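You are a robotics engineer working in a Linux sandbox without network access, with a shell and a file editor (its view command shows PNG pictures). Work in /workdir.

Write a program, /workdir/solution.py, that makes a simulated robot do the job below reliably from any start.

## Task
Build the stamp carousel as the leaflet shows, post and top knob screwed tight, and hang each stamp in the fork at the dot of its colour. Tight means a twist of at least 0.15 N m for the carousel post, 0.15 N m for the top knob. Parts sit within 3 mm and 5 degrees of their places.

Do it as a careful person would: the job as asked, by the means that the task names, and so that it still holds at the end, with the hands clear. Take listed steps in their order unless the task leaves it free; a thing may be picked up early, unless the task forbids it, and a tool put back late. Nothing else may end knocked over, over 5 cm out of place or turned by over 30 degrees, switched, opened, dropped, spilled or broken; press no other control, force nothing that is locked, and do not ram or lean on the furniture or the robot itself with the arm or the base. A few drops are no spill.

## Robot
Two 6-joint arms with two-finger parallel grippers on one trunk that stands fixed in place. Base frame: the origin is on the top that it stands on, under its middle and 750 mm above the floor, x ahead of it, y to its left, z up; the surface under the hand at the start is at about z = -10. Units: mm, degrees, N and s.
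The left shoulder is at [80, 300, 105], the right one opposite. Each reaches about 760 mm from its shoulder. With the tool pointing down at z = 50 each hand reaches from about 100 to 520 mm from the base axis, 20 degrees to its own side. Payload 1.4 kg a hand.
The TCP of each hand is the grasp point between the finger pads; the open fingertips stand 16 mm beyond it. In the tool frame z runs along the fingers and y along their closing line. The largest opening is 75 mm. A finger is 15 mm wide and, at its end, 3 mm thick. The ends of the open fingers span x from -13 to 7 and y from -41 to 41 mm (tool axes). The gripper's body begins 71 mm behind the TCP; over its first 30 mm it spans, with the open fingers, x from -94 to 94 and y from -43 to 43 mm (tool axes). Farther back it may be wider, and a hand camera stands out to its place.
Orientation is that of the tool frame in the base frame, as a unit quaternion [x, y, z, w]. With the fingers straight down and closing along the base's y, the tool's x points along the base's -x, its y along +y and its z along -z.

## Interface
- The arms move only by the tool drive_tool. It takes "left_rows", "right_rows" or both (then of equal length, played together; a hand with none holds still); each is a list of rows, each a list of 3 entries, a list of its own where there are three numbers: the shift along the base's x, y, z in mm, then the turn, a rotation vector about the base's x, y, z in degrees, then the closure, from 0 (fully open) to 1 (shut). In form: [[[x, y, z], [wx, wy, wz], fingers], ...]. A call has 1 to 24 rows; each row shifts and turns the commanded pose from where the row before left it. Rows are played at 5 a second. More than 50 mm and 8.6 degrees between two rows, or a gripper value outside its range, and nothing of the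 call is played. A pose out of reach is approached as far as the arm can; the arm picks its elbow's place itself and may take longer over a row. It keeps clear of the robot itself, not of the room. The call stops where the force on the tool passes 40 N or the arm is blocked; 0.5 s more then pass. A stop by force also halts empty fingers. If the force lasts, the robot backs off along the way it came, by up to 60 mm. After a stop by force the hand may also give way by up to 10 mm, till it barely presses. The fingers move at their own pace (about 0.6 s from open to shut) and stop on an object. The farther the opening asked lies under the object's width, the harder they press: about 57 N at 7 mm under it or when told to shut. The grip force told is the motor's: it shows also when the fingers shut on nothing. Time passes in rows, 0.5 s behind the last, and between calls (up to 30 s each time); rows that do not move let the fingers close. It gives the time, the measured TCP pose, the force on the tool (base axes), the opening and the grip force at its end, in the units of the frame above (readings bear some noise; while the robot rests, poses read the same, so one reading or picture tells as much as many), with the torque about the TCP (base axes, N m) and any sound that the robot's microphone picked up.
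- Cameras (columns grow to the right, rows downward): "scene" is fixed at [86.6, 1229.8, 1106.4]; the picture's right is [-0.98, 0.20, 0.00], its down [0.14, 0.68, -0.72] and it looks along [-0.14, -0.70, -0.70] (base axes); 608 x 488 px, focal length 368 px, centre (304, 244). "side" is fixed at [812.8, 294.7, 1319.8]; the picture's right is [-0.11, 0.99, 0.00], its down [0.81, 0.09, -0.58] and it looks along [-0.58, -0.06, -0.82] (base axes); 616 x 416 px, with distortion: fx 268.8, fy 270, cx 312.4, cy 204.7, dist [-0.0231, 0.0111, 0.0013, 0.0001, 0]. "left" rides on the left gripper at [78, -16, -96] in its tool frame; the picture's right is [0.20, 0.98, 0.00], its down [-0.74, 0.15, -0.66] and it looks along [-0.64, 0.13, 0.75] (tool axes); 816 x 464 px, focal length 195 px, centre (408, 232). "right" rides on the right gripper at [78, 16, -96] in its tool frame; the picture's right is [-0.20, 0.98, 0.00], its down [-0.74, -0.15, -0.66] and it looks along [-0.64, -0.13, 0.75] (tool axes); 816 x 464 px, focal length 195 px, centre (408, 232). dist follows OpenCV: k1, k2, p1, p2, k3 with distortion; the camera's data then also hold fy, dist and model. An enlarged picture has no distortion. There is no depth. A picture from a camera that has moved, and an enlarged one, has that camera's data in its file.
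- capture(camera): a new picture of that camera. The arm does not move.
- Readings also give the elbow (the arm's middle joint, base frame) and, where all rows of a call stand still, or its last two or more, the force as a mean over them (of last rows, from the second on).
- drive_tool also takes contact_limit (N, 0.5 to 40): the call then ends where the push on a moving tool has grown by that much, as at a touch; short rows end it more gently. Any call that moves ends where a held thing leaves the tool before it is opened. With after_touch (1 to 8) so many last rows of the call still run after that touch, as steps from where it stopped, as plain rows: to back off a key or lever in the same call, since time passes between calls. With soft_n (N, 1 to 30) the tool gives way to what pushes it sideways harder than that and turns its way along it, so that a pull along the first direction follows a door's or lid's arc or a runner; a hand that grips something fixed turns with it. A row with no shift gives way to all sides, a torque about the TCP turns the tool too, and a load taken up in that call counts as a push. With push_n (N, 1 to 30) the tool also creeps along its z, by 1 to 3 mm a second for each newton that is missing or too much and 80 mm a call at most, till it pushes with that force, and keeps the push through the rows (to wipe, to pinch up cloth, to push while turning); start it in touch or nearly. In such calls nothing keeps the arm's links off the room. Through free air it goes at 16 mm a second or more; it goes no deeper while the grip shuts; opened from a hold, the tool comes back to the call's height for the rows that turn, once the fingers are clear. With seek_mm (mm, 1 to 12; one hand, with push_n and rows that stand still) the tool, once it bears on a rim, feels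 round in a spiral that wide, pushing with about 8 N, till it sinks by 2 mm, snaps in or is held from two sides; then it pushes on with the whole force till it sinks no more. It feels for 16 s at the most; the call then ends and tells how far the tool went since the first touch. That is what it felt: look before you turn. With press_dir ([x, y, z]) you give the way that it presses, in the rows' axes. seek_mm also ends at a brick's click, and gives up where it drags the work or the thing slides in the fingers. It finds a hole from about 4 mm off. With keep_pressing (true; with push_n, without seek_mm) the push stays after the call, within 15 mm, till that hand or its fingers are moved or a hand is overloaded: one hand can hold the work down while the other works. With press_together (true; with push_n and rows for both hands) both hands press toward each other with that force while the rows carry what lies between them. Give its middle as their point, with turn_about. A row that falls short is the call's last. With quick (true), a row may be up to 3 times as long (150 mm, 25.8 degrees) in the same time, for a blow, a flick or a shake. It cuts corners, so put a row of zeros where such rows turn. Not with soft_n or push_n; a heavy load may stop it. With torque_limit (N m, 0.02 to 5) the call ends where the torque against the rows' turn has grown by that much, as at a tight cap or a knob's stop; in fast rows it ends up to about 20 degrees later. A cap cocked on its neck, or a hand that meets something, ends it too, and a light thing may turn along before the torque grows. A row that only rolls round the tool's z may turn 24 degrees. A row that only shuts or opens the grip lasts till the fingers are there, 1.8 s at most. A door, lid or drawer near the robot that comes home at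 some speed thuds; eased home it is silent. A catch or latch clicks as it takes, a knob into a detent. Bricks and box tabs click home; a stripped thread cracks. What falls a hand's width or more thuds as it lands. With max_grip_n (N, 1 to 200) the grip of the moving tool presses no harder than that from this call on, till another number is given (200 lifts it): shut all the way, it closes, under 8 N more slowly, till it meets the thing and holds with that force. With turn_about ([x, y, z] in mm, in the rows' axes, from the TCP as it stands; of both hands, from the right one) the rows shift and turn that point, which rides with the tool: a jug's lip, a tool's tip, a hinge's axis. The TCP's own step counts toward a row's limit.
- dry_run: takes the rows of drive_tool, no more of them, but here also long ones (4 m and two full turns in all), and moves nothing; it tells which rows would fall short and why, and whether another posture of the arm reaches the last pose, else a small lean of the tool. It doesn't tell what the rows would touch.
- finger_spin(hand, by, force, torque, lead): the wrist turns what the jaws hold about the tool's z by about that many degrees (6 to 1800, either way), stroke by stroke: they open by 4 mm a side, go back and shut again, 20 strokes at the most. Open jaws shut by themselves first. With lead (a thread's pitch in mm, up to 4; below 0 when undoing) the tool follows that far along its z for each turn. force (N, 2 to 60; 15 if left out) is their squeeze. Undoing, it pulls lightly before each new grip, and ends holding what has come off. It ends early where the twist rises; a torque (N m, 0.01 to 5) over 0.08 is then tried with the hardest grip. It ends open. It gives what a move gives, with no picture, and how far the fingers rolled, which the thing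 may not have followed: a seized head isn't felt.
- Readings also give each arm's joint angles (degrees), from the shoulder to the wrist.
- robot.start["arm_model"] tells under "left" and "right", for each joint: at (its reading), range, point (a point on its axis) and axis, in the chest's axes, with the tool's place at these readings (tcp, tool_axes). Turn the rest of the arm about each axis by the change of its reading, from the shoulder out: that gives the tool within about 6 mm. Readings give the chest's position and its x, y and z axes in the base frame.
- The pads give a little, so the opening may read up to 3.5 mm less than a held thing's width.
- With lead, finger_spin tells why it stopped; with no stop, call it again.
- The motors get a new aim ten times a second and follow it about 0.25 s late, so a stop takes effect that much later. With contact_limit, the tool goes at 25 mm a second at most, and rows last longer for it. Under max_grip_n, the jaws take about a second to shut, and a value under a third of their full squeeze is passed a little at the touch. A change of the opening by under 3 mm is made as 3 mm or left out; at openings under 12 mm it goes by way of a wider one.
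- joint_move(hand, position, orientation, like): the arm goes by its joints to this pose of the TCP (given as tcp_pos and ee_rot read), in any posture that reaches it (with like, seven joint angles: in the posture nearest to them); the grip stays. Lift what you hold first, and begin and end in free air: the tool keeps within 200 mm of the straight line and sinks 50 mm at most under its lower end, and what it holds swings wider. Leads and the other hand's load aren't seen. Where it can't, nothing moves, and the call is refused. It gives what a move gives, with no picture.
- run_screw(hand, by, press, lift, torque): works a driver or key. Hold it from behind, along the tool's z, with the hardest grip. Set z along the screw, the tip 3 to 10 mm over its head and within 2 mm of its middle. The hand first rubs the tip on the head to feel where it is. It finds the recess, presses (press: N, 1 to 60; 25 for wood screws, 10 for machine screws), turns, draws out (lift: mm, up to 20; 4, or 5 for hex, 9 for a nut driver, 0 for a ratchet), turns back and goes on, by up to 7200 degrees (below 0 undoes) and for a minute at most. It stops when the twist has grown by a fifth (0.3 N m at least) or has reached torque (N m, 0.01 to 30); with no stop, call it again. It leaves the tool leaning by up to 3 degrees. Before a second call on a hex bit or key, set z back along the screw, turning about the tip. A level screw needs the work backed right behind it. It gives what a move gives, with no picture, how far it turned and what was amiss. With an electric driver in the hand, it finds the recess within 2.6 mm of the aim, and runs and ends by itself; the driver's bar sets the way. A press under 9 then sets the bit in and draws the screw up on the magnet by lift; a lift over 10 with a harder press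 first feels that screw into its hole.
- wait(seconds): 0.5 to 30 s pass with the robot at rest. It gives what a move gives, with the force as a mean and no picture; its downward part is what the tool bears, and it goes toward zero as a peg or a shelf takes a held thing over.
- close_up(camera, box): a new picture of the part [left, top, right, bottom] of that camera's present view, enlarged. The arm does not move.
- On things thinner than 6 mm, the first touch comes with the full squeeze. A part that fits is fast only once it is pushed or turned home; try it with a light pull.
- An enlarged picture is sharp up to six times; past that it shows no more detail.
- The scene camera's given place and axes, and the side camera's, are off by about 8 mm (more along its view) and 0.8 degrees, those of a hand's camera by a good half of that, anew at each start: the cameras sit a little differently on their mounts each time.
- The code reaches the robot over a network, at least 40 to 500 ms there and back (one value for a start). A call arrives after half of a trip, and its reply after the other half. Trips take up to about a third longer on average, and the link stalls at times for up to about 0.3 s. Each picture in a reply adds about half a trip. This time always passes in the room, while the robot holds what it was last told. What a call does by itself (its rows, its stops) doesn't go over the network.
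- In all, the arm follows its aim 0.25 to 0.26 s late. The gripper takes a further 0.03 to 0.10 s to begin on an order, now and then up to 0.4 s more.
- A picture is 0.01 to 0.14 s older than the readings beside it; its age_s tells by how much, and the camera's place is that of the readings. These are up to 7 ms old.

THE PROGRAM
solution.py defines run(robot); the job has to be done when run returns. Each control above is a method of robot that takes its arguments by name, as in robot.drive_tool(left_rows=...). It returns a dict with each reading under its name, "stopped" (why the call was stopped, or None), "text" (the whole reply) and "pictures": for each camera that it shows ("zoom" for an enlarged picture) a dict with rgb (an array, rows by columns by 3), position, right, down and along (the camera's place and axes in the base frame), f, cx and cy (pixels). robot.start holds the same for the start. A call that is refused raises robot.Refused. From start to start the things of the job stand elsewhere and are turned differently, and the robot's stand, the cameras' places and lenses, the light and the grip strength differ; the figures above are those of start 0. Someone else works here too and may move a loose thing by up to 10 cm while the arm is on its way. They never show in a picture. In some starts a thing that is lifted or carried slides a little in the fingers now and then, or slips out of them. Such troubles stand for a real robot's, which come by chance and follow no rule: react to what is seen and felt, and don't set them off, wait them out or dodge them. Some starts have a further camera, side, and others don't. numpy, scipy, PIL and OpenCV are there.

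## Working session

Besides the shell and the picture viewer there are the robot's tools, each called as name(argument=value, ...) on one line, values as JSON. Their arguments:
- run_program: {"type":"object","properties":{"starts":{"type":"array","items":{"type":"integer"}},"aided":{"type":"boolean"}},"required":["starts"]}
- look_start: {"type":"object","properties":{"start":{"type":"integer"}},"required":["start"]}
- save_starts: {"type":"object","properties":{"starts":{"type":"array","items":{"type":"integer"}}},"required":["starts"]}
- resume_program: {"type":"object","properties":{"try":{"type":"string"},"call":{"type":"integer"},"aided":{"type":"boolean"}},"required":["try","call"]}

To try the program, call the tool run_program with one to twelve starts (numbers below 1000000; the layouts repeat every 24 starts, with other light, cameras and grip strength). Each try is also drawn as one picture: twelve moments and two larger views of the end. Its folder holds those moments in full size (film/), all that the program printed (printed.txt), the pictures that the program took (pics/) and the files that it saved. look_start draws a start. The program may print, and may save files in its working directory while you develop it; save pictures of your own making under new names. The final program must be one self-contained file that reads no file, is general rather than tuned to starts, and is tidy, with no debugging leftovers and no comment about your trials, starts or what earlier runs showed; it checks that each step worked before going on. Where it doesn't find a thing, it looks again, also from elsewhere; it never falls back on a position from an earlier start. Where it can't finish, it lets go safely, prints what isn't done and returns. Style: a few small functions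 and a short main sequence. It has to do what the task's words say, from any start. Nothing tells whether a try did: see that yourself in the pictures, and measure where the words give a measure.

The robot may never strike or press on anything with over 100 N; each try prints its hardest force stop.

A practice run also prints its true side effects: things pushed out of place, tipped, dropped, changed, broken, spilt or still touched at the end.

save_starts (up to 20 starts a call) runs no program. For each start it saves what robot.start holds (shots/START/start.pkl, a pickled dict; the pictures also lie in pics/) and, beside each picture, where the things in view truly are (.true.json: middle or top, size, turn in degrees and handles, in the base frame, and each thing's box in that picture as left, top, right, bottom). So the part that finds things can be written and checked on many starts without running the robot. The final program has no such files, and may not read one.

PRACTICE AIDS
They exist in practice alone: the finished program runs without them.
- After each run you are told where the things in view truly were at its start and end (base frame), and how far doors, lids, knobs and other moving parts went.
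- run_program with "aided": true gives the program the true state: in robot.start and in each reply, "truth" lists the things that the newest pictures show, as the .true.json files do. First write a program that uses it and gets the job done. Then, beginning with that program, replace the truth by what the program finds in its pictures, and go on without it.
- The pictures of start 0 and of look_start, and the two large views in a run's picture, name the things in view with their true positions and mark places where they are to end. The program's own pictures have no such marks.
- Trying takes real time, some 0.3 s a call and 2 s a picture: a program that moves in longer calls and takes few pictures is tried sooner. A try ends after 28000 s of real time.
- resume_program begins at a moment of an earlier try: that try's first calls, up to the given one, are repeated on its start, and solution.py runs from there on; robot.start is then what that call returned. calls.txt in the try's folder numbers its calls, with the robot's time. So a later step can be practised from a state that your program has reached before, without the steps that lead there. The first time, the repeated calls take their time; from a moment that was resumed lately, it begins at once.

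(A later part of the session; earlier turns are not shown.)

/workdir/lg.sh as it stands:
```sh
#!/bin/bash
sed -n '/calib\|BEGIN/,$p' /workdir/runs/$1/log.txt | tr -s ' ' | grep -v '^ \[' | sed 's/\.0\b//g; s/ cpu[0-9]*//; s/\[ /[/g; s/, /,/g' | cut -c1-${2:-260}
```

```bash
cd /workdir && cat src/20_arm.py src/25_parts.py src/30_view.py
```

```text
# ---------------------------------------------------------------- arms

# An arm's calibration, by rows: joint offsets, sag per N m, play, mount twist, camera twist.
USUAL = np.array([[0, 0, 0, -1, 0, 0], [0, .04, .06, .22, .85, 0], [.15, 0, 0, .1, .15, .3],
                  [0, 0, 5, 0, -.8, 0], [0, 0, 0, 0, 0, 0]])
SPREAD = np.array([[.7, .7, .7, 2.5, 2.5, 2.5], [0, .04, .08, .3, .5, 0], [.07, .03, .03, .07, .1, .2],
                   [3, 3, 6, .5, .5, .1], [4, 4, 4, .5, .5, .5]])
CAMERAS = {"left": pose((77.9, -16.6, -96.8), (-34.32, -27.94, 74.72)),
           "right": pose((78.7, 17.3, -96.9), (-29.5, -36.24, 96.83))}
STIFFNESS = np.radians([80, 80, 80, 10, 10, 10])
ROCKING = np.outer(np.r_[np.repeat(1.9 * (-.9) ** np.arange(11), 2), 0, 0], (-1, -1, 1, -1, 1, -1))
WIDE_OPEN = 75


class Arm:
    """Moves an arm by its true joint angles, q, making up for its errors and its friction."""

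    def __init__(self, robot, name):
        self.robot, self.name = robot, name
        self.nominal_mount = pose((60, 300 if name == "left" else -300, 105))
        self.calibration, self.play, self.load = USUAL.copy(), np.zeros(6), None
        self.bias, self.balance = np.zeros(6), np.ones(3)
        self.motors = self.aim = self.reading(robot.start)
        self.gap = self.opening = robot.start[name + "_finger_gap"]
        self.command, self.ready, self.twist = None, False, 0
        self.berth, self.haven, self.shunned = self.q, self.tool, []

    @property
    def mount(self):
        return nudged(self.nominal_mount, self.calibration[3])

    @property
    def camera(self):
        return nudged(CAMERAS[self.name], self.calibration[4])

    @property
    def q(self):
        return self.motors + self.error(self.motors, self.play)

    @property
    def tool(self):
        return self.tool_at(self.motors, self.play)

    def error(self, motors, play):
        offset, sag, backlash = self.calibration[:3]
        return offset + sag * weight(motors) - backlash * play

    def tool_at(self, motors, play):
        return self.mount @ links(motors + self.error(motors, play))[-1]

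    def solve(self, T):
        return joints(inv(self.mount) @ T)

    def slack(self, q):
        return slack(q - self.calibration[0])

    def lead(self, q, sense, press=0):
        """How far each motor's aim must lead for the joint to move up (sense 1) or down (-1), pressing down (N)."""
        frames, carried = links(q), self.load.newtons if self.load else 0
        load = torques(frames, frames[-1][..., :3, 3], (press - carried) * EZ)
        band = [.4, .31, .34, .6, .7, .75] + abs(weight(q) + load) * [0, .115, .125, .65, .72, 0]
        return sense * band + self.bias - (.03 * weight(q) + load) / STIFFNESS

    def reading(self, reply):
        turn = Rotation.from_quat(reply[self.name + "_ee_rot"]).as_rotvec(degrees=True)
        return joints(inv(self.nominal_mount) @ pose(reply[self.name + "_tcp_pos"], turn))

    def take(self, reply):
        motors = self.reading(reply)
        self.play = np.clip(self.play + 4 * np.sign(self.aim - motors) * abs(motors - self.motors), -1, 1)
        self.motors, self.gap = motors, reply[self.name + "_finger_gap"]
        self.twist = reply[self.name + "_wrist_torque"][2]
        if self.load:
            self.load.T = self.tool @ self.load.in_hand

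    def reset_aim(self):
        """Makes the commanded pose known again by setting it to where the arm is."""
        self.aim = np.clip(self.motors, LOWEST - 1, HIGHEST + 1)
        T = self.command = self.nominal_mount @ links(self.aim)[-1]
        like = self.robot.wait(seconds=.5)[self.name + "_joint angles"]
        with suppress(self.robot.Refused):
            self.take(self.robot.joint_move(hand=self.name, position=T[:3, 3].tolist(), like=like,
                                            orientation=Rotation.from_matrix(T[:3, :3]).as_quat().tolist()))

    def row(self, aim):
        """The row that leads to an aim, rounded as the robot rounds it so that no error adds up."""
        step = twist_between(self.command, self.nominal_mount @ links(aim)[-1])
        shift, turn = step[:3].round(1), step[3:].round(2)
        self.aim, self.command = aim, nudged(self.command, np.r_[shift, turn])
        return [shift.tolist(), turn.tolist(), float(np.clip(1 - self.opening / WIDE_OPEN, 0, 1))]

    def drive(self, aims, **options):
        """Plays motor aims, one to a row."""
        if self.command is None:
            self.reset_aim()
        for first in range(0, len(aims), 24):
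            rows = [self.row(aim) for aim in aims[first:first + 24]]
            reply = self.robot.drive_tool(**{self.name + "_rows": rows}, **options)
            self.take(reply)
            if reply["stopped"] or "out of reach" in reply["text"]:
                self.aim, self.command = self.motors, None
                raise Trouble(reply["stopped"] or "out of reach")

    def paced(self, aims, pace):
        """Evenly spaced aims along a chain of them, then a short rest."""
        aims = resampled(np.vstack([self.aim, aims]), 8 * len(aims))
        T = links(aims)[-1]
        steps = twist_between(T[:-1], T[1:])
        way = np.r_[0, np.cumsum(np.maximum(norm(steps[:, :3]) / 45, norm(steps[:, 3:]) / 8) + 1e-6)]
        return np.vstack([resampled(aims, int(way[-1] / pace) + 1, way)[1:]] + 4 * [aims[-1]])

    def aims(self, q, sense, press=0):
        if self.slack(q).min() < -6:
            raise Trouble("out of reach")
        return np.clip(q - self.error(q, sense) + self.lead(q, sense, press), LOWEST - 1.8, HIGHEST + 1.8)

    def follow(self, path, pace=1., press=0, **options):
        sense = np.zeros((len(path) + 1, 6))
        for i, step in enumerate(np.diff(np.vstack([self.q, path]), axis=0)):
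            sense[i + 1] = np.clip(sense[i] + step / .15, -1, 1)
        self.drive(self.paced(self.aims(path, sense[1:], press), pace), **options)

    def through(self, poses, pace=.25, **options):
        self.follow(self.solve(poses), pace, **options)

    def line(self, goal, pace=.25):
        self.through(nudged(self.tool, np.outer(np.linspace(0, 1, 13)[1:], twist_between(self.tool, goal))), pace)

    def rock(self, goal):
        """Eases the tool onto a nearby pose with small fading swings, which cancel the friction."""
        self.drive(self.aims(self.solve(goal), ROCKING), quick=True)
        self.play = np.zeros(6)

    def settle(self, goal, tolerance=1.5):
        """Brings the tool to a pose in free air."""
        if norm(twist_between(self.tool, goal)) > 6:
            self.line(goal)
        misses = []
        while not misses or misses[-1] > tolerance + (len(misses) / 5) ** 2:
            if len(misses) > 2 and min(misses[-3:]) > 8:
                raise Trouble("the hand is blocked")
            self.rock(goal)
            self.bias += (self.aim - self.motors - self.lead(self.q, 0)).clip(-1, 1) / (2.2 + len(misses))
            misses.append(norm(twist_between(self.tool, goal)))

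    def grip(self, opening, force=200):
        self.opening = opening
        self.drive(3 * [self.aim], max_grip_n=force)

    def pinches(self, part):
        return -4 < self.gap - part.width < 2


def resampled(path, steps, way=None):
    way = np.arange(len(path)) if way is None else way
    return np.stack([np.interp(np.linspace(0, way[-1], steps + 1), way, column) for column in path.T], -1)


# ---------------------------------------------------------------- shapes

# The dots, anticlockwise round the wheel, as they look where its grey is 130.
COLOURS = {"red": (140, 43, 39), "blue": (40, 57, 116), "green": (42, 92, 54), "yellow": (175, 137, 34),
           "purple": (88, 51, 107), "white": (185, 180, 166), "orange": (170, 81, 35), "black": (40, 38, 37)}
BOARD = 8
PROPPED = pose(turn=20 * heading(np.arange(42, 139, 24)))


class Body:
    """A solid with a pose T. Subclasses give its bounds, edges and distance."""
    T, rgb, leeway, give = None, None, 1, 0

    def hides(self, points, eye):
        start = apply(inv(self.T), points)
        ray = apply(inv(self.T), eye) - start + 1e-9
        walls = (self.bounds[:, None] - start) / ray
        near, far = walls.min(0).max(1).clip(0), walls.max(0).min(1).clip(max=1)
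        crossing = far > near
        depths = np.linspace(near[crossing], far[crossing], 40)
        crossing[crossing] = self.holds(start[crossing] + depths[..., None] * ray[crossing]).any(0)
        return crossing

    def holds(self, points):
        return self.distance(points) < -.15

    def room(self, places):
        return self.distance(apply(inv(self.T), places))


class Box(Body):
    def __init__(self, low, high, T=None):
        self.bounds, self.T = np.array([low, high], float), T

    def distance(self, points):
        beyond = np.maximum(self.bounds[0] - points, points - self.bounds[1])
        return norm(beyond.clip(0)) + beyond.max(-1).clip(max=0)

    def edges(self, eye, step):
        corners = grid(*self.bounds.T)
        return [segments(corners[[i, i | bit]], step) for i in range(8) for bit in (1, 2, 4) if not i & bit]


class Board(Box):
    """A flat top, which the fingertips may come nearer to than to other things."""
    leeway = 4

    def __init__(self, width, length, T=None):
        super().__init__((-width / 2, -length / 2, -900), (width / 2, length / 2, 0), T)

    def edges(self, eye, step):
        return [segments(grid(*self.bounds.T)[[1, 3, 7, 5, 1]], step)]

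    def beside(self, places):
        """How far places lie outside its outline; below zero within it."""
        return self.room(places - 400 * EZ)


class Leaflet(Box):
    """A card on a light stand, which a finger may brush. Its z points out of the print."""
    give = 6

    def __init__(self, T):
        super().__init__((-210, 0, -400), (210, 297, 0), T)

    edges = Board.edges


class Balls(Body):
    def __init__(self, centres, radii):
        self.centres, self.radii, self.T = centres, radii, np.eye(4)
        self.bounds = np.array([centres.min(0) - radii.max(), centres.max(0) + radii.max()])

    def distance(self, points):
        return np.min([norm(points - centre) - r for centre, r in zip(self.centres, self.radii)], 0)


class Group(Body):
    """Parts that move as one with the first of them."""

    def __init__(self, parts):
        self.first, self.bounds = parts[0], parts[0].bounds
        self.places = {part: inv(self.T) @ part.T for part in parts}

    @property
    def T(self):
        return self.first.T

    @T.setter
    def T(self, T):
        for part, place in self.places.items():
            part.T = T @ place

    def hides(self, points, eye):
        return np.any([part.hides(points, eye) for part in self.places], 0)

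    def edges(self, eye, step):
        return [(apply(place, points), along @ place[:3, :3].T) for part, place in self.places.items()
                for points, along in part.edges(apply(inv(place), eye), step)]


class Part(Body):
    """A turned part: a profile of (radius, height), where it is pinched, and the tilts it may rest at."""

    def __init__(self, name, profile, bore=0, pinch=0, newtons=.2, rgb=None, rests=()):
        self.name, self.profile, self.bore, self.pinch = name, np.array(profile, float), bore, pinch
        self.rgb, self.rests = rgb, turned(EX, [0, *rests])
        self.radius, self.height = self.profile.max(0)
        self.width = 2 * np.interp(pinch, *self.profile.T[::-1])
        self.bounds = np.array([[-self.radius, -self.radius, 0], [self.radius, self.radius, self.height]])
        self.bands = [(a, b) for a, b in zip(self.profile, self.profile[1:]) if b[1] - a[1] > 3]
        self.newtons, self.in_hand, self.lost_at, self.mounted, self.done = newtons, None, None, False, False

    @property
    def middle(self):
        return apply(self.T, self.height / 2 * EZ)

    def lose(self):
        if self.T is not None:
            self.T, self.lost_at, self.mounted, self.done = None, self.middle * (1, 1, 0), False, False

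    @cached_property
    def outline(self):
        return np.unique(joined(Part.edges(self, 99 * EX, 20) + self.edges(99 * EX, 20))[0], axis=0)

    @cached_property
    def core(self):
        """Points that show the part's colour from any side."""
        heights = np.linspace(self.profile[0, 1], self.height, 12)[1:-1]
        radii = .7 * np.interp(heights, *self.profile.T[::-1])
        return np.vstack([z * EZ + r * heading(np.arange(0, 360, 600 / r)) for z, r in zip(heights, radii)])

    def distance(self, points):
        out, up = norm(points[..., :2]), points[..., 2]
        beyond = [(out - max(a[0], b[0]), np.maximum(a[1] - up, up - b[1])) for a, b in self.bands]
        return np.min([np.hypot(r.clip(0), z.clip(0)) + np.maximum(r, z).clip(max=0) for r, z in beyond], 0)

    def holds(self, points):
        out, up = norm(points[..., :2]), points[..., 2]
        wall = np.minimum(*(np.interp(up + d, *self.profile.T[::-1], 0, 0) for d in (-.15, .15)))
        return (out < wall - .15) & (out >= 1.04 * self.bore)

    def edges(self, eye, step):
        rims = [p for p in self.profile if p[0]] + [(self.bore, z) for z in (0, self.height) if self.bore]
        found = [circle(z * EZ, r, step) for r, z in rims]
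        for (r0, z0), (r1, z1) in self.bands:
            facing = (r0 + (r1 - r0) * (eye[2] - z0) / (z1 - z0)) / (norm(eye[:2]) + 1e-9)
            if r1 and abs(facing) < 1:
                for side in heading(bearing(eye) + np.degrees(np.arccos(facing)) * np.array([-1, 1])):
                    found.append(segments([r0 * side + z0 * EZ, r1 * side + z1 * EZ], step))
        return found


class Stamp(Part):
    CHIN, block = 45.5, Box((-20, -10, 3), (20, 10, 17.2))

    def __init__(self, colour):
        handle = [(7.35, 17.2), (4.5, 22), (4.5, self.CHIN), (11.5, self.CHIN), (11.5, 57.6), (0, 60)]
        super().__init__(colour + " stamp", handle, pinch=54.5, rgb=COLOURS[colour], rests=(78, 88, 97))
        self.colour, self.radius, self.rests = colour, 23, np.vstack([self.rests, turned(EY, [102]), PROPPED])
        self.bounds[:, 0], self.head = (-20, 20), Part(self.name, handle[3:], rgb=self.rgb)

    def distance(self, points):
        return np.minimum(super().distance(points), self.block.distance(points))

    def holds(self, points):
        return super().holds(points) | self.block.holds(points)

    def edges(self, eye, step):
        return super().edges(eye, step) + self.block.edges(eye, step)


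class Wheel(Part):
    """Fork k points along 45 k degrees; COLOURS lists the dots in that order."""
    PLATE, DOT_RING, SLOT_END, SLOT_HALF = 4, 43, 62.8, 5.28

    def __init__(self):
        super().__init__("wheel", [(89.3, 0), (89.3, 4), (13.95, 4), (13.95, 18.85)], bore=4.2, pinch=13, newtons=2.3)

    def holds(self, points):
        across = heading((bearing(points) + 22.5) % 45 - 22.5) * norm(points[..., :2])[..., None]
        return super().holds(points) & ((across[..., 0] < self.SLOT_END) | (abs(across[..., 1]) > self.SLOT_HALF))

    def edges(self, eye, step):
        found = [circle(self.height * EZ, r, step) for r in (self.bore, self.width / 2)]
        rim = self.radius * heading(np.linspace(6, 39, 5))
        slot = np.array([(self.SLOT_END, self.SLOT_HALF, 0), (82.5, self.SLOT_HALF, 0)])
        points, along = joined([circle(self.DOT_RING * EX, 7.9, step), segments(rim - self.PLATE * EZ, step),
                                segments(np.vstack([slot[::-1] * (1, -1, 1), slot, rim]), step)])
        return found + [(apply(T, points + self.PLATE * EZ), apply(T, along)) for T in turned(EZ, 45 * np.arange(8))]


def make_parts():
    post = [(13.1, 0), (13.1, 14), (8, 17), (8, 52), (4, 52), (4, 91.9), (2.9, 91.9), (2.9, 100.5), (2, 101.3)]
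    knob = [(8.9, 0), (8.9, 12), (15.3, 12), (15, 22.2), (0, 25)]
    parts = [Part("foot", [(60, .3), (60, 12), (3, 16), (3, 26.9), (2.1, 27.8)]),
             Part("post", post, pinch=38, newtons=1.3, rgb=(92, 90, 85), rests=(91, 97)),
             Part("collar", [(12, 0), (12, 11)], bore=4.3, pinch=7.5, rgb=(95, 74, 27), rests=(32, 90)),
             Wheel(),
             Part("spacer", [(11, 0), (11, 9.4)], bore=4.3, pinch=7, rgb=(180, 174, 163), rests=(32, 90)),
             Part("knob", knob, pinch=17, rgb=(45, 44, 44), rests=(25, 62, 90, 170)),
             *map(Stamp, COLOURS)]
    return {part.name: part for part in parts}


# ---------------------------------------------------------------- pictures

# Cuts through a finger, in the tool's frame: z, back x, front x, thickness.
FINGER = np.array([(16, -5.7, 5.7, 2.8), (-10.8, -30, 5.8, 7.6), (-22, -42, 6, 12.1), (-64, -94, 7, 31)])


def hand_blocks(gap):
    """Convex point sets that cover the hand as its own camera sees it."""
    blocks = [grid((-100, 7), (-50, 50), (-67, -120))]
    for side in (-1, 1):
        cuts = [grid((back - m, front + m), side * (gap / 2 + np.array([-m, thick + m])), [z + m])
                for (z, back, front, thick), m in zip(FINGER, (.6, .8, 1.2, 2.5))]
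        blocks += [np.vstack(pair) for pair in zip(cuts, cuts[1:])]
    return blocks


def sample(image, uv):
    """The image's values at pixel positions; zero outside it."""
    flat = np.clip(uv, -9, 3e4).reshape(-1, 2).astype(np.float32)
    out = cv2.remap(image, np.resize(flat, (len(flat) // 512 + 1, 512, 2)), None, cv2.INTER_LINEAR)
    return out.reshape((-1,) + image.shape[2:])[:len(flat)].reshape(uv.shape[:-1] + image.shape[2:])


def likeness(colours, rgb):
    """How well colours match a given one, from 0 to 1, allowing for shade."""
    mix = np.float32([(1 / 3, 1, 0), (1 / 3, -1, 1), (1 / 3, 0, -1)])
    wanted = np.log(np.float32(rgb) + 12) @ mix
    allowed = np.float32([.45, *.1 + .25 * abs(wanted[1:])])
    return np.exp(-norm((np.log(colours + 12) @ mix - wanted) / allowed) ** 2 / 2)


class View:
    """A new picture from a hand's camera, enlarged to a span in mm round a point if one is given."""

    def __init__(self, arm, point=None, span=None):
        if point is None:
            picture = arm.robot.capture(camera=arm.name)["pictures"][arm.name]
        else:
            picture = arm.robot.close_up(camera=arm.name, box=self.box(arm, point, span))["pictures"]["zoom"]
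        self.f, self.centre = picture["f"], np.array([picture["cx"], picture["cy"]]) - .5
        self.arm, self.state, self.gap = arm, (arm.motors, arm.play), arm.gap
        self.image = cv2.GaussianBlur(np.float32(picture["rgb"] * arm.balance), (0, 0), 1.0)
        self.locate()

    @staticmethod
    def box(arm, point, span):
        whole = arm.robot.start["pictures"][arm.name]
        size, v = np.array(whole["rgb"].shape[1::-1]), apply(inv(arm.tool @ arm.camera), point)
        depth = max(v[2], 1)
        half = size / 2 * np.clip(whole["f"] * span * norm(v) / depth ** 2 / size[1], 1 / 6, 1)
        middle = np.clip(whole["f"] * v[:2] / depth + (whole["cx"], whole["cy"]), half, size - half)
        return np.r_[middle - half, middle + half].round().astype(int).tolist()

    def locate(self):
        """Places the camera by the arm's present calibration, and masks the hand."""
        self.tool = self.arm.tool_at(*self.state)
        self.T = self.tool @ self.arm.camera
        self.eye = self.T[:3, 3]
        self.free = np.pad(np.full(np.array(self.image.shape[:2]) - 6, 2, np.uint8), 3)
        for block in hand_blocks(self.gap):
            outline = self.project(apply(self.tool, block)).clip(-3e4, 3e4).astype(np.int32)
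            cv2.fillConvexPoly(self.free, cv2.convexHull(outline), 1)

    def project(self, points):
        v = (points - self.eye) @ self.T[:3, :3]
        return self.centre + self.f * v[..., :2] / np.maximum(v[..., 2:], .01)

    def scale(self, point):
        """Pixels to the millimetre at a point."""
        return self.f / max((point - self.eye) @ self.T[:3, 2], 30)

    def open_at(self, points, uv):
        """Whether the hand leaves points in sight at the given pixels."""
        points, eye = apply(inv(self.tool), points), apply(inv(self.tool), self.eye)
        exits = points + (eye - points) * (5 - points[..., :1]) / (eye[0] - points[..., :1] + 1e-9)
        between = (np.maximum(abs(points), abs(exits))[..., 1] < self.gap / 2 + 1) & (exits[..., 2] > -60)
        return sample(self.free, uv) > ((points[..., 0] < 8) & ~between)

    def shows(self, points, bodies=()):
        shown = self.open_at(points, self.project(points))
        for body in bodies:
            shown[shown] = ~body.hides(points[shown], self.eye)
        return shown

    def edges(self, body, others=()):
        """The points of a body's edges that should be in sight, with their directions."""
        step = max(6 / self.scale(body.T[:3, 3]), norm(body.bounds[1] - body.bounds[0]) / 120)
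        points, along = joined(body.edges(apply(inv(body.T), self.eye), step))
        points, along = apply(body.T, points), along @ body.T[:3, :3].T
        shown = self.shows(points, {body, *others})
        return points[shown], along[shown]

    def trace(self, points, along):
        """Where edge points fall in the picture, and their normals there."""
        uv = self.project(points)
        return uv, unit(self.project(points + .1 * along) - uv)[:, ::-1] * [1, -1]

    def contrast(self, body, shifts, blur, others=()):
        """For each shift of a body, how well its edges stand out within blur (mm)."""
        points, along = (column[::len(column) // 120 + 1] for column in self.edges(body, others))
        across = self.trace(points, along)[1] * max(1.5, blur * self.scale(body.T[:3, 3]))
        uv = self.project(points + shifts[:, None])
        a, b = sample(self.image, uv + across), sample(self.image, uv - across)
        free = self.open_at(points, uv + across) & self.open_at(points, uv - across)
        step = (a - b) / ((a + b).mean(-1, keepdims=True) / 2 + 25) * free[..., None]
        step /= np.hypot(norm(step), .25)[..., None]
        return np.sqrt((step[:, 1:] * step[:, :-1]).sum(-1).clip(0)).sum(1) / (len(points) + 8)

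    def tint(self, body, shifts):
        """For each shift of a body, how much of it shows its own colour."""
        if body.rgb is None:
            return 0
        points = apply(body.T, body.core)
        uv = self.project(points + shifts[:, None])
        return (likeness(sample(self.image, uv), body.rgb) * self.open_at(points, uv)).mean(1)

    def match(self, points, along, origin, reach):
        """Seeks each point's edge within reach (pixels) along its normal.

        Gives the offsets, how clear each edge is, and how the offsets answer to a twist about origin."""
        uv, normal = self.trace(points, along)
        k = np.arange(-reach - 1, reach + 1.01, .5)
        line, aside = uv[:, None] + k[:, None] * normal[:, None], normal[:, None, ::-1] * [1, -1]
        colour = sum(sample(self.image, line + a * aside) for a in (-2, 0, 2)) / 3
        slope = norm(colour[:, 2:] - colour[:, :-2]) / (colour.mean((1, 2))[:, None] + 25)
        a, b, c = slope[:, :-2], slope[:, 1:-1], slope[:, 2:]
        merit = b * (b >= a) * (b >= c) * np.exp(-(k[2:-2] / reach) ** 2) * self.open_at(points[:, None], line[:, 2:-2])
        best = np.arange(len(uv)), merit.argmax(1)
        a, b, c = a[best], b[best], c[best]
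        offset = k[2:-2][best[1]] + .5 * np.clip(.5 * (a - c) / (a - 2 * b + c - 1e-9), -1, 1)
        pull = 10 * np.stack([((self.project(points + .1 * axis) - uv) * normal).sum(1) for axis in AXES], 1)
        return (offset, np.clip(b / .03, 0, 1) ** 2 * (merit[best] > 0),
                np.c_[pull, np.radians(np.cross(points - origin, pull))])


def robust_step(matches, sofar, prior):
    """The twist that best meets the matched edges, and their information on it."""
    offset, clear, slope, noise = (np.concatenate(column) for column in zip(*matches))
    step = np.zeros(6)
    for widen in (3, 2, 1.5, 1, 1):
        trust = clear / noise ** 2 / (1 + ((offset - slope @ step) / (widen * noise)) ** 2) / 6
        information = slope.T * trust @ slope
        step = np.linalg.solve(information + prior, slope.T @ (trust * offset) - prior @ sofar)
    met = (abs(offset - slope @ step) < 1.5 * noise) * clear
    return step, information, met.sum() / (len(met) + 8)


def fit(body, views, spread, others=(), reach=3., frame=np.eye(4)):
    """Moves a body onto its edges in the views; spread is the doubt in its pose along the frame's axes.

    Gives the share of the edges that were met, and the information on the pose."""
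    start, axes = body.T, np.kron(np.eye(2), frame[:3, :3]) / spread
    for mm in np.r_[np.geomspace(reach, .5, 5), .5]:
        origin, matches = body.T[:3, 3], []
        for view in views:
            pixels = np.clip(mm * view.scale(origin), 2, 30)
            points, along = view.edges(body, others)
            matches.append((*view.match(points, along, origin, pixels), np.full(len(points), pixels / 4)))
        step, information, share = robust_step(matches, twist_between(start, body.T), axes @ axes.T)
        body.T = nudged(body.T, step)
    return share, information


def search(body, views, poses, radius, step, others=(), heights=(0,), axes=AXES, disagree=0):
    """Puts the body at the one of the poses, shifted within radius, where it stands out best. Gives that score.

    The views may disagree on the shift by some steps."""
    span = step * np.arange(-(radius // step), radius // step + 1)
    shifts, scores = grid(span, span, heights) @ axes, []
    for body.T in poses:
        seen = [view.contrast(body, shifts, .6 * step, others) + view.tint(body, shifts) / 2 for view in views]
        seen = np.reshape(seen, (len(views), len(span), len(span), -1))
        for _ in range(disagree):
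            seen = .05 * seen + .95 * ndimage.maximum_filter(seen, (1, 3, 3, 1))
        scores.append(seen.mean(0).ravel())
    which, shift = np.unravel_index(np.argmax(scores), np.shape(scores))
    body.T = pose(shifts[shift]) @ poses[which]
    return np.max(scores)


def track(body, view, stages, spread, others=(), frame=np.eye(4), heights=(0,)):
    """Fits a body, searching ever wider sets of poses till it fits well. Gives the share of its edges met."""
    best = -1, body.T
    for poses, radius in stages:
        search(body, [view], poses, radius, max(1.3, radius / 7), others, heights, frame[:3, :3].T)
        share = fit(body, [view], spread, others, 2.5, frame)[0]
        if share > best[0] + .06:
            best = share, body.T
        if share > .6:
            break
    share, body.T = best
    return share
```

```bash
cd /workdir && cat r.sh l.sh v.sh mk.sh; cat dev/aid.py dev/full.py dev/rec.py; ls runs/031_start3 runs/031_start3/* | head -40
```

```text
#!/bin/bash
# r.sh RUN from to [width] [regex]
./lg.sh $1 ${4:-150} | sed 's/ [0-9]*s\]/]/; s/-0\.\([] ]\)/0\1/g; s/\.\([] ]\)/\1/g; s/ \]/]/g; s/ stamp//' | awk -v a=$2 -v b=$3 '{n=substr($1,2)+0} n>=a&&n<=b' | grep -E "${5:-.}"
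#!/bin/bash
# l.sh RUN pattern before after
./lg.sh $1 ${5:-150} | sed 's/ [0-9]*s\]/]/; s/-0\.\([] ]\)/0\1/g; s/\.\([] ]\)/\1/g' | grep -E -m${6:-9} -B${3:-0} -A${4:-0} "$2"
#!/bin/bash
# v.sh cols width RUN k k k [RUN k k ...]
c=$1; w=$2; shift 2; f=()
for a in "$@"; do if [[ $a == *start* ]]; then r=$a; else f+=(/workdir/runs/$r/fits/$(printf %03d $a)[ab]_*); fi; done
python3 /workdir/mont.py /tmp/m.png $c $w "${f[@]}"
#!/bin/bash
cd /workdir; cat "$@" > solution.py; python3 -m py_compile solution.py

NAMES = {'foot': 'carousel foot', 'post': 'carousel post', 'collar': 'brass collar', 'wheel': 'stamp wheel', 'spacer': 'nylon spacer', 'knob': 'top knob'}
def true_of(name):
    return _R.truth.get(NAMES.get(name)) or next((t for n, t in _R.truth.items() if n.endswith('stamp') and name.endswith('stamp') and n.split()[0] == name.split()[0]), None)
def tr(*names):
    return ' '.join(f"{n}:{t['centre']} y{t['yaw']} t{t['tilt']}" for n in names if (t := true_of(n)))
def true_pose(n):
    t = true_of(n); return _S['G'] @ turned(EZ, t['yaw'] - 90 * (n == 'wheel'), (*t['centre'][:2], t['foot_top_z'][0]))
_S = dict(G=None, k=0, quiet=0, tried=[], votes=[])
def gauge(cell):
    f, w = true_of('foot'), true_of('wheel')
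    if f and w and _S['G'] is None:
        a = wrap(bearing(cell.wheel.T[:3, 3] - cell.foot.T[:3, 3]) - bearing(np.subtract(w['centre'], f['centre'])))
        _S['G'] = turned(EZ, a, cell.foot.T[:3, 3]) @ pose(-np.array([*f['centre'][:2], f['foot_top_z'][0]]))
def around(name):
    def deco(g):
        f = globals()[name]; globals()[name] = lambda *a, **k: g(f, *a, **k)
    return deco
def _by(n=2): return [x.name for x in _tb.extract_stack() if x.name[0] not in '_<'][-n:]
def _err(b, T=None):
    b = getattr(b, 'first', b); T = b.T if T is None else T
    t = _S['G'] is not None and hasattr(b, 'name') and true_of(b.name)
    return f"err {(apply(T, b.height / 2 * EZ) - apply(_S['G'], t['centre'])).round()} y{wrap(bearing(T[:3, 0]) - bearing(true_pose(b.name)[:3, 0])) * (type(b) != Part):.0f} t{t['tilt']}" if t else ''
def _note(what, share, before, body, views, others=()):
    before = body.T if before is None else before
    _S['k'] += 1; k = _S['k']; ps = list(getattr(body, 'places', [body])); n = getattr(ps[0], 'name', 'box'); _os.makedirs('fits', exist_ok=True)
    log(f'#{k}', what, n, f'{share:.2f}', 'at', body.T[:3, 3].round(1), f'lean {lean(body.T):.1f}', 'moved', twist_between(before, body.T).round(1), _err(body))
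    for i, v in enumerate(views[-2:]): cv2.imwrite(f'fits/{k:03d}{"ab"[i]}_{n.split()[0]}_{share:.2f}.jpg', draw(v, [body], others))
    with open('fits.pkl', 'ab') as f: _pk.dump((k, [(getattr(b, 'name', 'box'), b.T) for b in ps], [(v.n, v.T, v.tool, v.gap) for v in views], share, [(b.name, b.T) for b in others if hasattr(b, 'name')], what, before, [v.arm.balance for v in views]), f)
@around('fit')
def _f(f, body, views, spread, others=(), *a, **k):
    before = body.T; r = f(body, views, spread, others, *a, **k)
    if not _S['quiet']: _note(_by(1)[0], r[0], before, body, views, others)
    return r
@around('track')
def _f(f, body, view, stages, spread, others=(), *a, **k):
    before = body.T; _S['quiet'] += 1
    try: r = f(body, view, stages, spread, others, *a, **k)
    finally: _S['quiet'] -= 1
    if not _S['quiet']: _note(_by(1)[0], r, before, body, [view], others)
    return r
@around('try_pose')
def _f(f, part, views, guess, others):
    _S['quiet'] += 1
    try: r = f(part, views, guess, others)
    finally: _S['quiet'] -= 1
    _S['tried'].append((_R.n, r, views)); return r
@around('label_vote')
def _f(f, *a):
    r = f(*a); _S['votes'].append(round(float(r), 2)); return r
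@around('examine')
def _f(f, cell, part, place):
    _S['tried'], _S['votes'] = [], []; r = f(cell, part, place); T = r[1] if r[0] > .95 else None; t = _S['G'] is not None and true_of(part.name)
    log('examine', part.name, place.round(), 'off', t and norm((place - apply(_S['G'], t['centre']))[:2]).round(), 'FOUND ' + _err(part, T) + f' lean {lean(T):.0f}' if T is not None else 'no', 'votes', _S['votes'])
    for n in sorted({x[0] for x in _S['tried']}):
        L = sorted([x for x in _S['tried'] if x[0] == n], key=lambda x: -x[1][0]); ghost = copy.copy(part)
        log('  tried', ' '.join(f'{x[1][0]:.2f}/{lean(x[1][1]):.0f}' for x in L[:7]))
        for v, ghost.T in zip(L[0][2], L[0][1][2]): _note('examine', L[0][1][0], ghost.T, ghost, [v])
    return r
@around('look_round')
def _f(f, cell, arm):
    r = f(cell, arm); gauge(cell); _S['cell'] = cell; log('calib', arm.name, arm.calibration.round(2).tolist()); return r
def _state(cell, what):
    robots = [a.robot for a in cell.arms]
    for a in cell.arms: a.robot = None
    def plain(o):
        if isinstance(o, (Body, Arm, Cell)): return ('obj', type(o).__name__, id(o), {k: plain(v) for k, v in vars(o).items()})
        if isinstance(o, list): return [plain(x) for x in o]
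        if isinstance(o, dict): return {k: plain(v) for k, v in o.items()}
        return o
    with open('states.pkl', 'ab') as f: _pk.dump((_R.n, what, plain(cell), _S['G']), f)
    for a, r in zip(cell.arms, robots): a.robot = r
def revive(s, robot, made=None):
    made = {} if made is None else made
    if isinstance(s, tuple) and len(s) == 4 and isinstance(s[0], str) and s[0] == 'obj':
        if s[2] not in made:
            o = made[s[2]] = object.__new__(globals()[s[1]]); vars(o).update(revive(s[3], robot, made))
            if s[1] == 'Arm': o.robot = robot
        return made[s[2]]
    if isinstance(s, list): return [revive(x, robot, made) for x in s]
    if isinstance(s, dict): return {k: revive(v, robot, made) for k, v in s.items()}
    return s
@around('find_parts')
def _f(f, cell, views):
    _state(cell, ('find_parts', [(v.n, v.T, v.tool, v.gap, v.arm.balance) for v in views])); log('find_parts', len(views), [n for n, p in cell.parts.items() if p.T is None]); return f(cell, views)
@around('cheapest')
def _f(f, cell, *o):
    r = f(cell, *o); log('grasp', _by(1)[0], r[1].name, r[2], r[3], f'cost {min(c.min() for c, _ in o):.0f}'); return r
@around('check_seat')
def _f(f, cell, arm, part):
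    r = f(cell, arm, part); log('seat', part.name, part.mounted, r, f"score {_S['last']:.2f}"); return r
@around('search')
def _f(f, *a, **k):
    r = _S['last'] = f(*a, **k); return r
for _n in ('install', 'recover'):
    @around(_n)
    def _f(f, cell, part, _n=_n):
        _state(cell, (_n, part.name)); log('BEGIN', _n, part.name); r = f(cell, part); log('DONE', _n, tr(part.name)); return r
_vi = View.__init__
def _vinit(s, *a, **k): _vi(s, *a, **k); s.n = _R.n
View.__init__ = _vinit
_ro = Arm.rock
def _rock(s, goal): _ro(s, goal); log('rock', _by(1)[0], s.tool[:3, 3].round(1), twist_between(goal, s.tool).round(1), np.round(_R.last[s.name + '_wrist_force']), s.gap)
Arm.rock = _rock
def _trouble(s, *a): Exception.__init__(s, *a); log('TROUBLE', *a, _by(7))
Trouble.__init__ = _trouble
_dr = Arm.drive
def _drive(s, aims, *a, **k):
    m0, a0 = s.motors, s.aim; r = _dr(s, aims, *a, **k)
    with open('drives.pkl', 'ab') as f: _pk.dump(dict(n=_R.n, arm=s.name, m0=m0, a0=a0, m=s.motors, a=s.aim, k=len(aims), load=s.load and s.load.name, by=_by(4), tool=s.tool, gap=s.gap, F=_R.last[s.name + '_wrist_force'], T=_R.last[s.name + '_wrist_torque']), f)
    return r
Arm.drive = _drive
run = harness(run)


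# ================================================================ practice harness
import pickle as _pk, time as _time, traceback as _tb, os as _os
np.set_printoptions(precision=2, suppress=True, linewidth=250)
cv2.setNumThreads(1)
def log(*a):
    with open('log.txt', 'a') as f: print(f'[{_R.n} {_R.clock:.0f}s cpu{_time.process_time():.0f}]', *a, file=f)
class Rec:
    def __init__(s, robot):
        s.robot, s.start, s.Refused, s.n, s.clock, s.truth = robot, robot.start, robot.Refused, 0, robot.start['clock'], {}
        s.keep('start', {}, s.start)
    def keep(s, name, kw, r):
        s.clock = r.get('clock', s.clock); s.last = r
        for t in r.get('truth') or []:
            if 'centre' in t and t['centre'][2] > -50: s.truth[t['name']] = t
        slim = dict(r); slim['pictures'] = {k: {a: b for a, b in p.items() if a != 'rgb'} for k, p in (r.get('pictures') or {}).items()}
        with open('rec.pkl', 'ab') as f: _pk.dump((s.n, name, kw, slim), f)
        extra = [l for l in r['text'].split('\n') if l and not l.startswith(('left_', 'right_', 'chest', 'head pan', 'clock', 'left joints allow', 'right joints allow'))]
        if extra and name not in ('capture', 'close_up', 'start'): log('TEXT', name, ' | '.join(extra)[:400])
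    def __getattr__(s, name):
        def call(**kw):
            s.n += 1
            r = getattr(s.robot, name)(**kw); s.keep(name, kw, r); return r
        return call
def harness(main):
    def run(robot):
        global _R
        _R = Rec(robot)
        try: main(_R)
        except Exception: log(_tb.format_exc()); print(_tb.format_exc()[-300:])
        log('END')
    return run
def draw(v, bodies=(), others=()):
    im = (255 * (v.image[:, :, ::-1] / 255) ** .75).astype(np.uint8).copy()
    im[cv2.morphologyEx(v.free, cv2.MORPH_GRADIENT, np.ones((2, 2), np.uint8)) > 0] = (255, 0, 255)
    for b in bodies:
        for u in v.project(v.edges(b, [*bodies, *others])[0]): cv2.circle(im, tuple((u * 16).astype(int)), 14, (0, 255, 0), -1, cv2.LINE_AA, 4)
    return im
runs/031_start3/calls.txt
runs/031_start3/drives.pkl
runs/031_start3/film.png
runs/031_start3/fits.pkl
runs/031_start3/log.txt
runs/031_start3/printed.txt
runs/031_start3/rec.pkl
runs/031_start3/solution.py
runs/031_start3/states.pkl

runs/031_start3:
calls.txt
drives.pkl
film
film.png
fits
fits.pkl
log.txt
pics
printed.txt
rec.pkl
solution.py
states.pkl

runs/031_start3/film:
00_0s.png
01_38s.png
02_70s.png
03_135s.png
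04_189s.png
05_279s.png
06_350s.png
07_492s.png
08_607s.png
09_840s.png
10_988s.png
11_1145s.png

runs/031_start3/fits:
001a_box_0.47.jpg
```

```bash
cd /workdir && ./l.sh 031_start3 "BEGIN install wheel" 0 130 170 1 | cut -c1-170
```

```text
[264] BEGIN install wheel
[264] grasp fetch left 32 225 cost 20
[266] #63 refit wheel 0.14 at [657 293.3 8.4] lean 0.7 moved [7.2 8.5 0.4 -0.2 0.7 0.4] err [8 9 0] y1 t0
[266] TROUBLE the wheel is not where it was ['install','stack_on','fetch','pick','clasp','reach_for','refit']
[266] BEGIN recover wheel
[270] #64 refit wheel 0.67 at [642.6 285.3 3.8] lean 0.2 moved [0.8 0.5 -0.2 -0.2 -0.2 0 ] err [-7 1 -5] y-0 t0
[270] #65 refit wheel 0.67 at [642.6 285.4 3.8] lean 0 moved [0 0.1 0 0 0 0 ] err [-7 1 -5] y-0 t0
[274] #66 refit_stack foot 0.70 at [415.3 151.4 -3.2] lean 0.7 moved [3.3 -0.1 -3.2 0.1 0.6 0 ] err [-3 1 -3] y-0 t0
[276] #67 refit_stack foot 0.75 at [418.5 151.9 -2.6] lean 0.7 moved [3.2 0.5 0.5 0 0.1 0 ] err [0 2 -3] y-0 t0
[276] DONE recover wheel:[624,292,12] y-134 t0
[276] BEGIN install wheel
[276] grasp fetch left 40 180 cost 22
[278] #68 refit wheel 0.88 at [637.4 283.4 3.4] lean 0.4 moved [-5.1 -2 -0.4 -0.4 -0.1 -0.3] err [-12 -1 -5] y-1 t0
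[278] #69 refit wheel 0.81 at [637.3 283.6 3.5] lean 0.1 moved [-0.2 0.2 0.1 -0.1 0 0 ] err [-12 -1 -5] y-1 t0
[280] rock settle [617.1 302.6 48.4] [-1.1 -0.3 -1.9 0.2 0.1 0 ] [-8 -1 -4] 43.6
[282] rock settle [636.7 290.3 31.8] [4.3 1.7 5.4 -0.1 -0.5 0.1] [-4 0 -1] 43.6
[283] rock settle [633.5 288 26.9] [1.1 -0.6 0.5 0 -0.2 0 ] [-8 -1 -2] 43.6
[286] #70 measure_load wheel 0.84 at [638.5 285.8 33.9] lean 0.7 moved [0 1.7 -0.4 -0.5 0.1 0.3] err [-13 1 -4] y-1 t0
[288] #71 measure_load wheel 0.80 at [422.6 148.4 142.1] lean 0.9 moved [0 0 0 0 0 0] err [-5 3 -5] y-0 t1
[290] rock settle [417.9 150.2 159.1] [2 -1.1 2.5 -0.5 -0.6 -0.2] [2 -1 -1] 27.5
[291] rock settle [415.1 149.8 157.3] [-0.8 -1.5 0.8 -0.2 -0.1 -0.1] [-1 0 -2] 27.5
[292] #72 measure_load wheel 0.83 at [419.5 149.9 133.4] lean 0.6 moved [0.5 1.1 0.1 0.1 0 0.1] err [-5 3 -3] y-1 t1
[294] rock settle [417 150.9 146.3] [1.3 -0.3 1.8 -0.1 -0.3 0.1] [1 -1 -1] 27.5
[295] rock settle [415.7 151.4 144.3] [0 0.1 -0.3 -0.1 -0.2 0.1] [1 0 -3] 27.5
[296] rock touch_down [415.5 151.3 138.2] [0.4 -0.1 1 -0.1 -0.3 -0.1] [-1 1 -2] 27.5
[297] rock touch_down [420 151 138.1] [4.8 -0.4 6.8 -0.5 -1.7 0.2] [-1 -1 -2] 27.5
[298] rock lower [413.4 152.1 139.9] [-1.1 0.1 -0.1 0 0.1 0 ] [-1 1 -4] 27.5
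[299] rock touch_down [417.4 150.1 137.9] [2.9 -1.9 5 -0.3 -1.2 -0.1] [-1 1 -3] 27.5
[300] rock lower [416 149.4 139.7] [0.8 -0.9 -0.3 0 0 0 ] [3 -1 0] 27.5
[301] rock touch_down [418.6 148.5 137.7] [3.3 -1.7 5 -0.5 -1.2 0 ] [1 0 -2] 27.5
[302] rock lower [416.7 151.9 139 ] [0.7 -0.6 -0.7 -0.1 -0.2 -0.1] [3 -1 -1] 27.5
[303] rock touch_down [419.4 151 137.4] [3.4 -1.5 5.4 -0.5 -1.3 0.1] [0 -1 -1] 27.5
[304] rock lower [414.3 151.3 139.6] [0.7 0.1 0.2 0 0.1 0.1] [2 -1 -2] 27.5
[305] rock touch_down [416.4 150.5 137.5] [2.9 -0.7 4.9 -0.5 -1.1 0.2] [-1 0 -3] 27.5
[306] rock lower [414.6 151.5 138 ] [-2 1 -1.5 0.1 0.3 0 ] [1 0 -3] 27.5
[307] rock touch_down [420 149.1 136.9] [3.3 -1.4 6 -0.3 -1.2 0 ] [1 0 -1] 27.5
[308] rock lower [413.8 152.4 138.2] [-0.9 -0.9 -0.7 0 0.2 -0.2] [0 1 -3] 27.5
[309] rock touch_down [416.7 152.3 137.3] [2 -1 6.1 -0.5 -1.2 -0.2] [-2 1 -3] 27.5
[310] rock lower [412.6 149.3 139.5] [-1.6 -0.2 0.1 0 0.1 0 ] [0 0 -2] 27.5
[311] rock touch_down [416.6 149.2 137 ] [2.4 -0.3 4.5 -0.5 -0.9 0 ] [2 -1 -1] 27.5
[312] #73 measure_load wheel 0.82 at [419.6 149.7 113.8] lean 5.7 moved [-2 -0.5 0.6 1.5 5.8 0.1] err [-5 4 -4] y-0 t6
[314] rock settle [415.4 151.1 144.3] [0.3 -0.4 0.8 -0.1 -0.2 -0.1] [-1 1 -2] 27.5
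[315] rock touch_down [413.7 151.9 137.3] [-0.8 0.3 0 0 0.1 0.1] [-1 1 -3] 27.5
[316] rock touch_down [418.2 149.7 136.7] [3.6 -1.9 6.3 -0.7 -1.6 0 ] [1 0 0] 27.5
[317] rock lower [413.7 152.2 137.4] [-0.3 0.1 -1.3 0.1 0.3 -0.1] [2 -1 -1] 27.5
[318] rock touch_down [416.6 150.7 136.7] [2.7 -1.5 6.3 -0.5 -1.5 0.1] [-1 0 -2] 27.5
[319] rock lower [414.7 150.2 138 ] [0.1 -0.3 -0.6 -0.1 0 0 ] [-1 -1 -3] 27.5
[320] rock touch_down [416.5 149.2 136.7] [1.9 -1.3 5.6 -0.6 -1.2 0 ] [0 -1 -1] 27.5
[321] rock lower [414.9 152.6 137.6] [-0.5 -0.2 -1.1 0.1 0.2 0 ] [1 1 -2] 27.5
[322] rock touch_down [418.9 151.7 136.3] [3.6 -1.1 5.7 -0.5 -1.2 0.2] [-1 0 -2] 27.5
[323] rock lower [410.6 151.4 136.4] [-2.4 0.1 -1.8 0.1 0.2 -0.1] [-1 2 -2] 27.5
[324] rock touch_down [413.1 152.1 135.2] [0.1 0.8 5.8 -0.2 -0.6 -0.1] [-4 2 -1] 27.5
[325] rock lower [414.8 151 135.4] [-1.2 0.3 -1.8 0.1 0.3 -0.1] [1 0 -3] 27.5
[326] rock touch_down [419.3 149.8 134.4] [3.3 -0.9 6 -0.5 -1.3 0.2] [-2 1 -2] 27.5
[327] rock lower [414.7 154.7 137.2] [0.6 1.2 0.8 -0.1 -0.1 0.2] [0 0 -2] 27.5
[328] rock touch_down [417.7 152.4 134.9] [3.7 -1.1 4.7 -0.5 -1 0.1] [2 -1 0] 27.5
[329] rock lower [412 150.3 135.4] [-1.6 0.5 -1.5 0.1 0.1 0 ] [1 0 -2] 27.5
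[330] rock touch_down [417.8 148.4 134.4] [4.3 -1.4 6 -0.5 -1.4 0.2] [1 0 -2] 27.5
[331] #74 measure_load wheel 0.68 at [419.8 149.4 112.6] lean 12.1 moved [-3.5 1.3 1 3.5 12.4 2.5] err [-6 3 -4] y1 t12
[333] rock settle [413 151.8 141.1] [-1 0 -0.7 0.1 0.2 0 ] [-2 0 -1] 27.5
[334] rock touch_down [414 151.8 136.5] [0.5 -0.1 2.4 -0.2 -0.4 0.1] [2 0 -1] 27.5
[335] rock touch_down [415.9 151.6 134.5] [2.5 -0.3 5 -0.5 -1.1 0.2] [-2 0 -2] 27.5
[336] rock lower [413.6 153.1 137.1] [0.8 0.7 0.6 0 0 0 ] [-1 0 -2] 27.5
[337] rock touch_down [414.9 150.8 134.4] [2 -1.7 4.3 -0.4 -0.9 0 ] [0 -1 -2] 27.5
[338] rock lower [414.1 151.2 136.6] [0.6 0.4 0.2 0 -0.2 0.2] [0 0 -2] 27.5
[339] rock touch_down [415 149 134.3] [1.5 -1.8 4.6 -0.7 -1.1 -0.2] [1 0 -2] 27.5
[340] rock lower [414.8 153.4 137.6] [0.5 0.4 1.3 -0.1 -0.3 0.1] [-1 0 -2] 27.5
[341] rock touch_down [417.5 152.5 134 ] [3.3 -0.6 3.4 -0.3 -0.7 -0.2] [3 1 -2] 27.5
[342] rock touch_down [417 151.9 134.1] [2.8 -1.1 7.2 -0.6 -1.3 -0.1] [-2 1 -2] 27.5
[343] rock lower [412.8 151.8 137.2] [1 0.1 1.1 0 -0.2 0 ] [0 1 -3] 27.5
[344] rock touch_down [413.9 149.7 134.2] [2.1 -1.9 4 -0.3 -0.6 0 ] [0 0 -2] 27.5
[345] rock lower [413.4 151.6 135.3] [-1.5 0.7 -0.9 -0.1 -0.2 -0.1] [-2 1 -4] 27.5
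[346] rock touch_down [418.4 150.1 133.9] [3.5 -0.8 5.6 -0.6 -1.2 0 ] [-2 0 -2] 27.5
[347] rock lower [414.2 153.6 139.1] [1.2 -0.3 3.2 -0.3 -0.7 0 ] [1 -1 0] 27.5
[348] rock touch_down [413.1 154 134.5] [0.2 0.2 2.4 -0.2 -0.5 -0.1] [-1 1 -1] 27.5
[349] rock touch_down [416.4 153.4 133.8] [3.5 -0.4 6.3 -0.6 -1.4 0.1] [-1 1 -2] 27.5
[350] rock lower [412.1 149.9 137.1] [-0.3 -0.2 1.3 -0.2 -0.2 0.1] [-1 1 -1] 27.5
[351] rock touch_down [414.3 148.8 133.7] [1.8 -1.2 3.6 -0.4 -1 -0.1] [0 1 -2] 27.5
[352] rock touch_down [416.1 148.4 133.6] [3.6 -1.6 6.9 -0.7 -1.6 0 ] [2 1 -2] 27.5
[352] TROUBLE the wheel does not go down ['run','run','build','attempt','install','stack_on']
[352] BEGIN recover wheel
[355] TROUBLE no place to leave the wheel ['run','run','build','attempt','recover','free_hand','leave_load']
[355] BEGIN recover wheel
[360] TROUBLE no place to leave the wheel ['run','run','build','attempt','recover','free_hand','leave_load']
[360] BEGIN recover wheel
[365] TROUBLE no place to leave the wheel ['run','run','build','attempt','recover','free_hand','leave_load']
[365] BEGIN recover wheel
[370] TROUBLE no place to leave the wheel ['run','run','build','attempt','recover','free_hand','leave_load']
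[370] BEGIN recover wheel
[375] TROUBLE no place to leave the wheel ['run','run','build','attempt','recover','free_hand','leave_load']
[380] TROUBLE no place to leave the wheel ['run','run','stand_clear','free_hand','leave_load']
[385] TROUBLE no place to leave the wheel ['run','run','stand_clear','free_hand','leave_load']
[385] END
```

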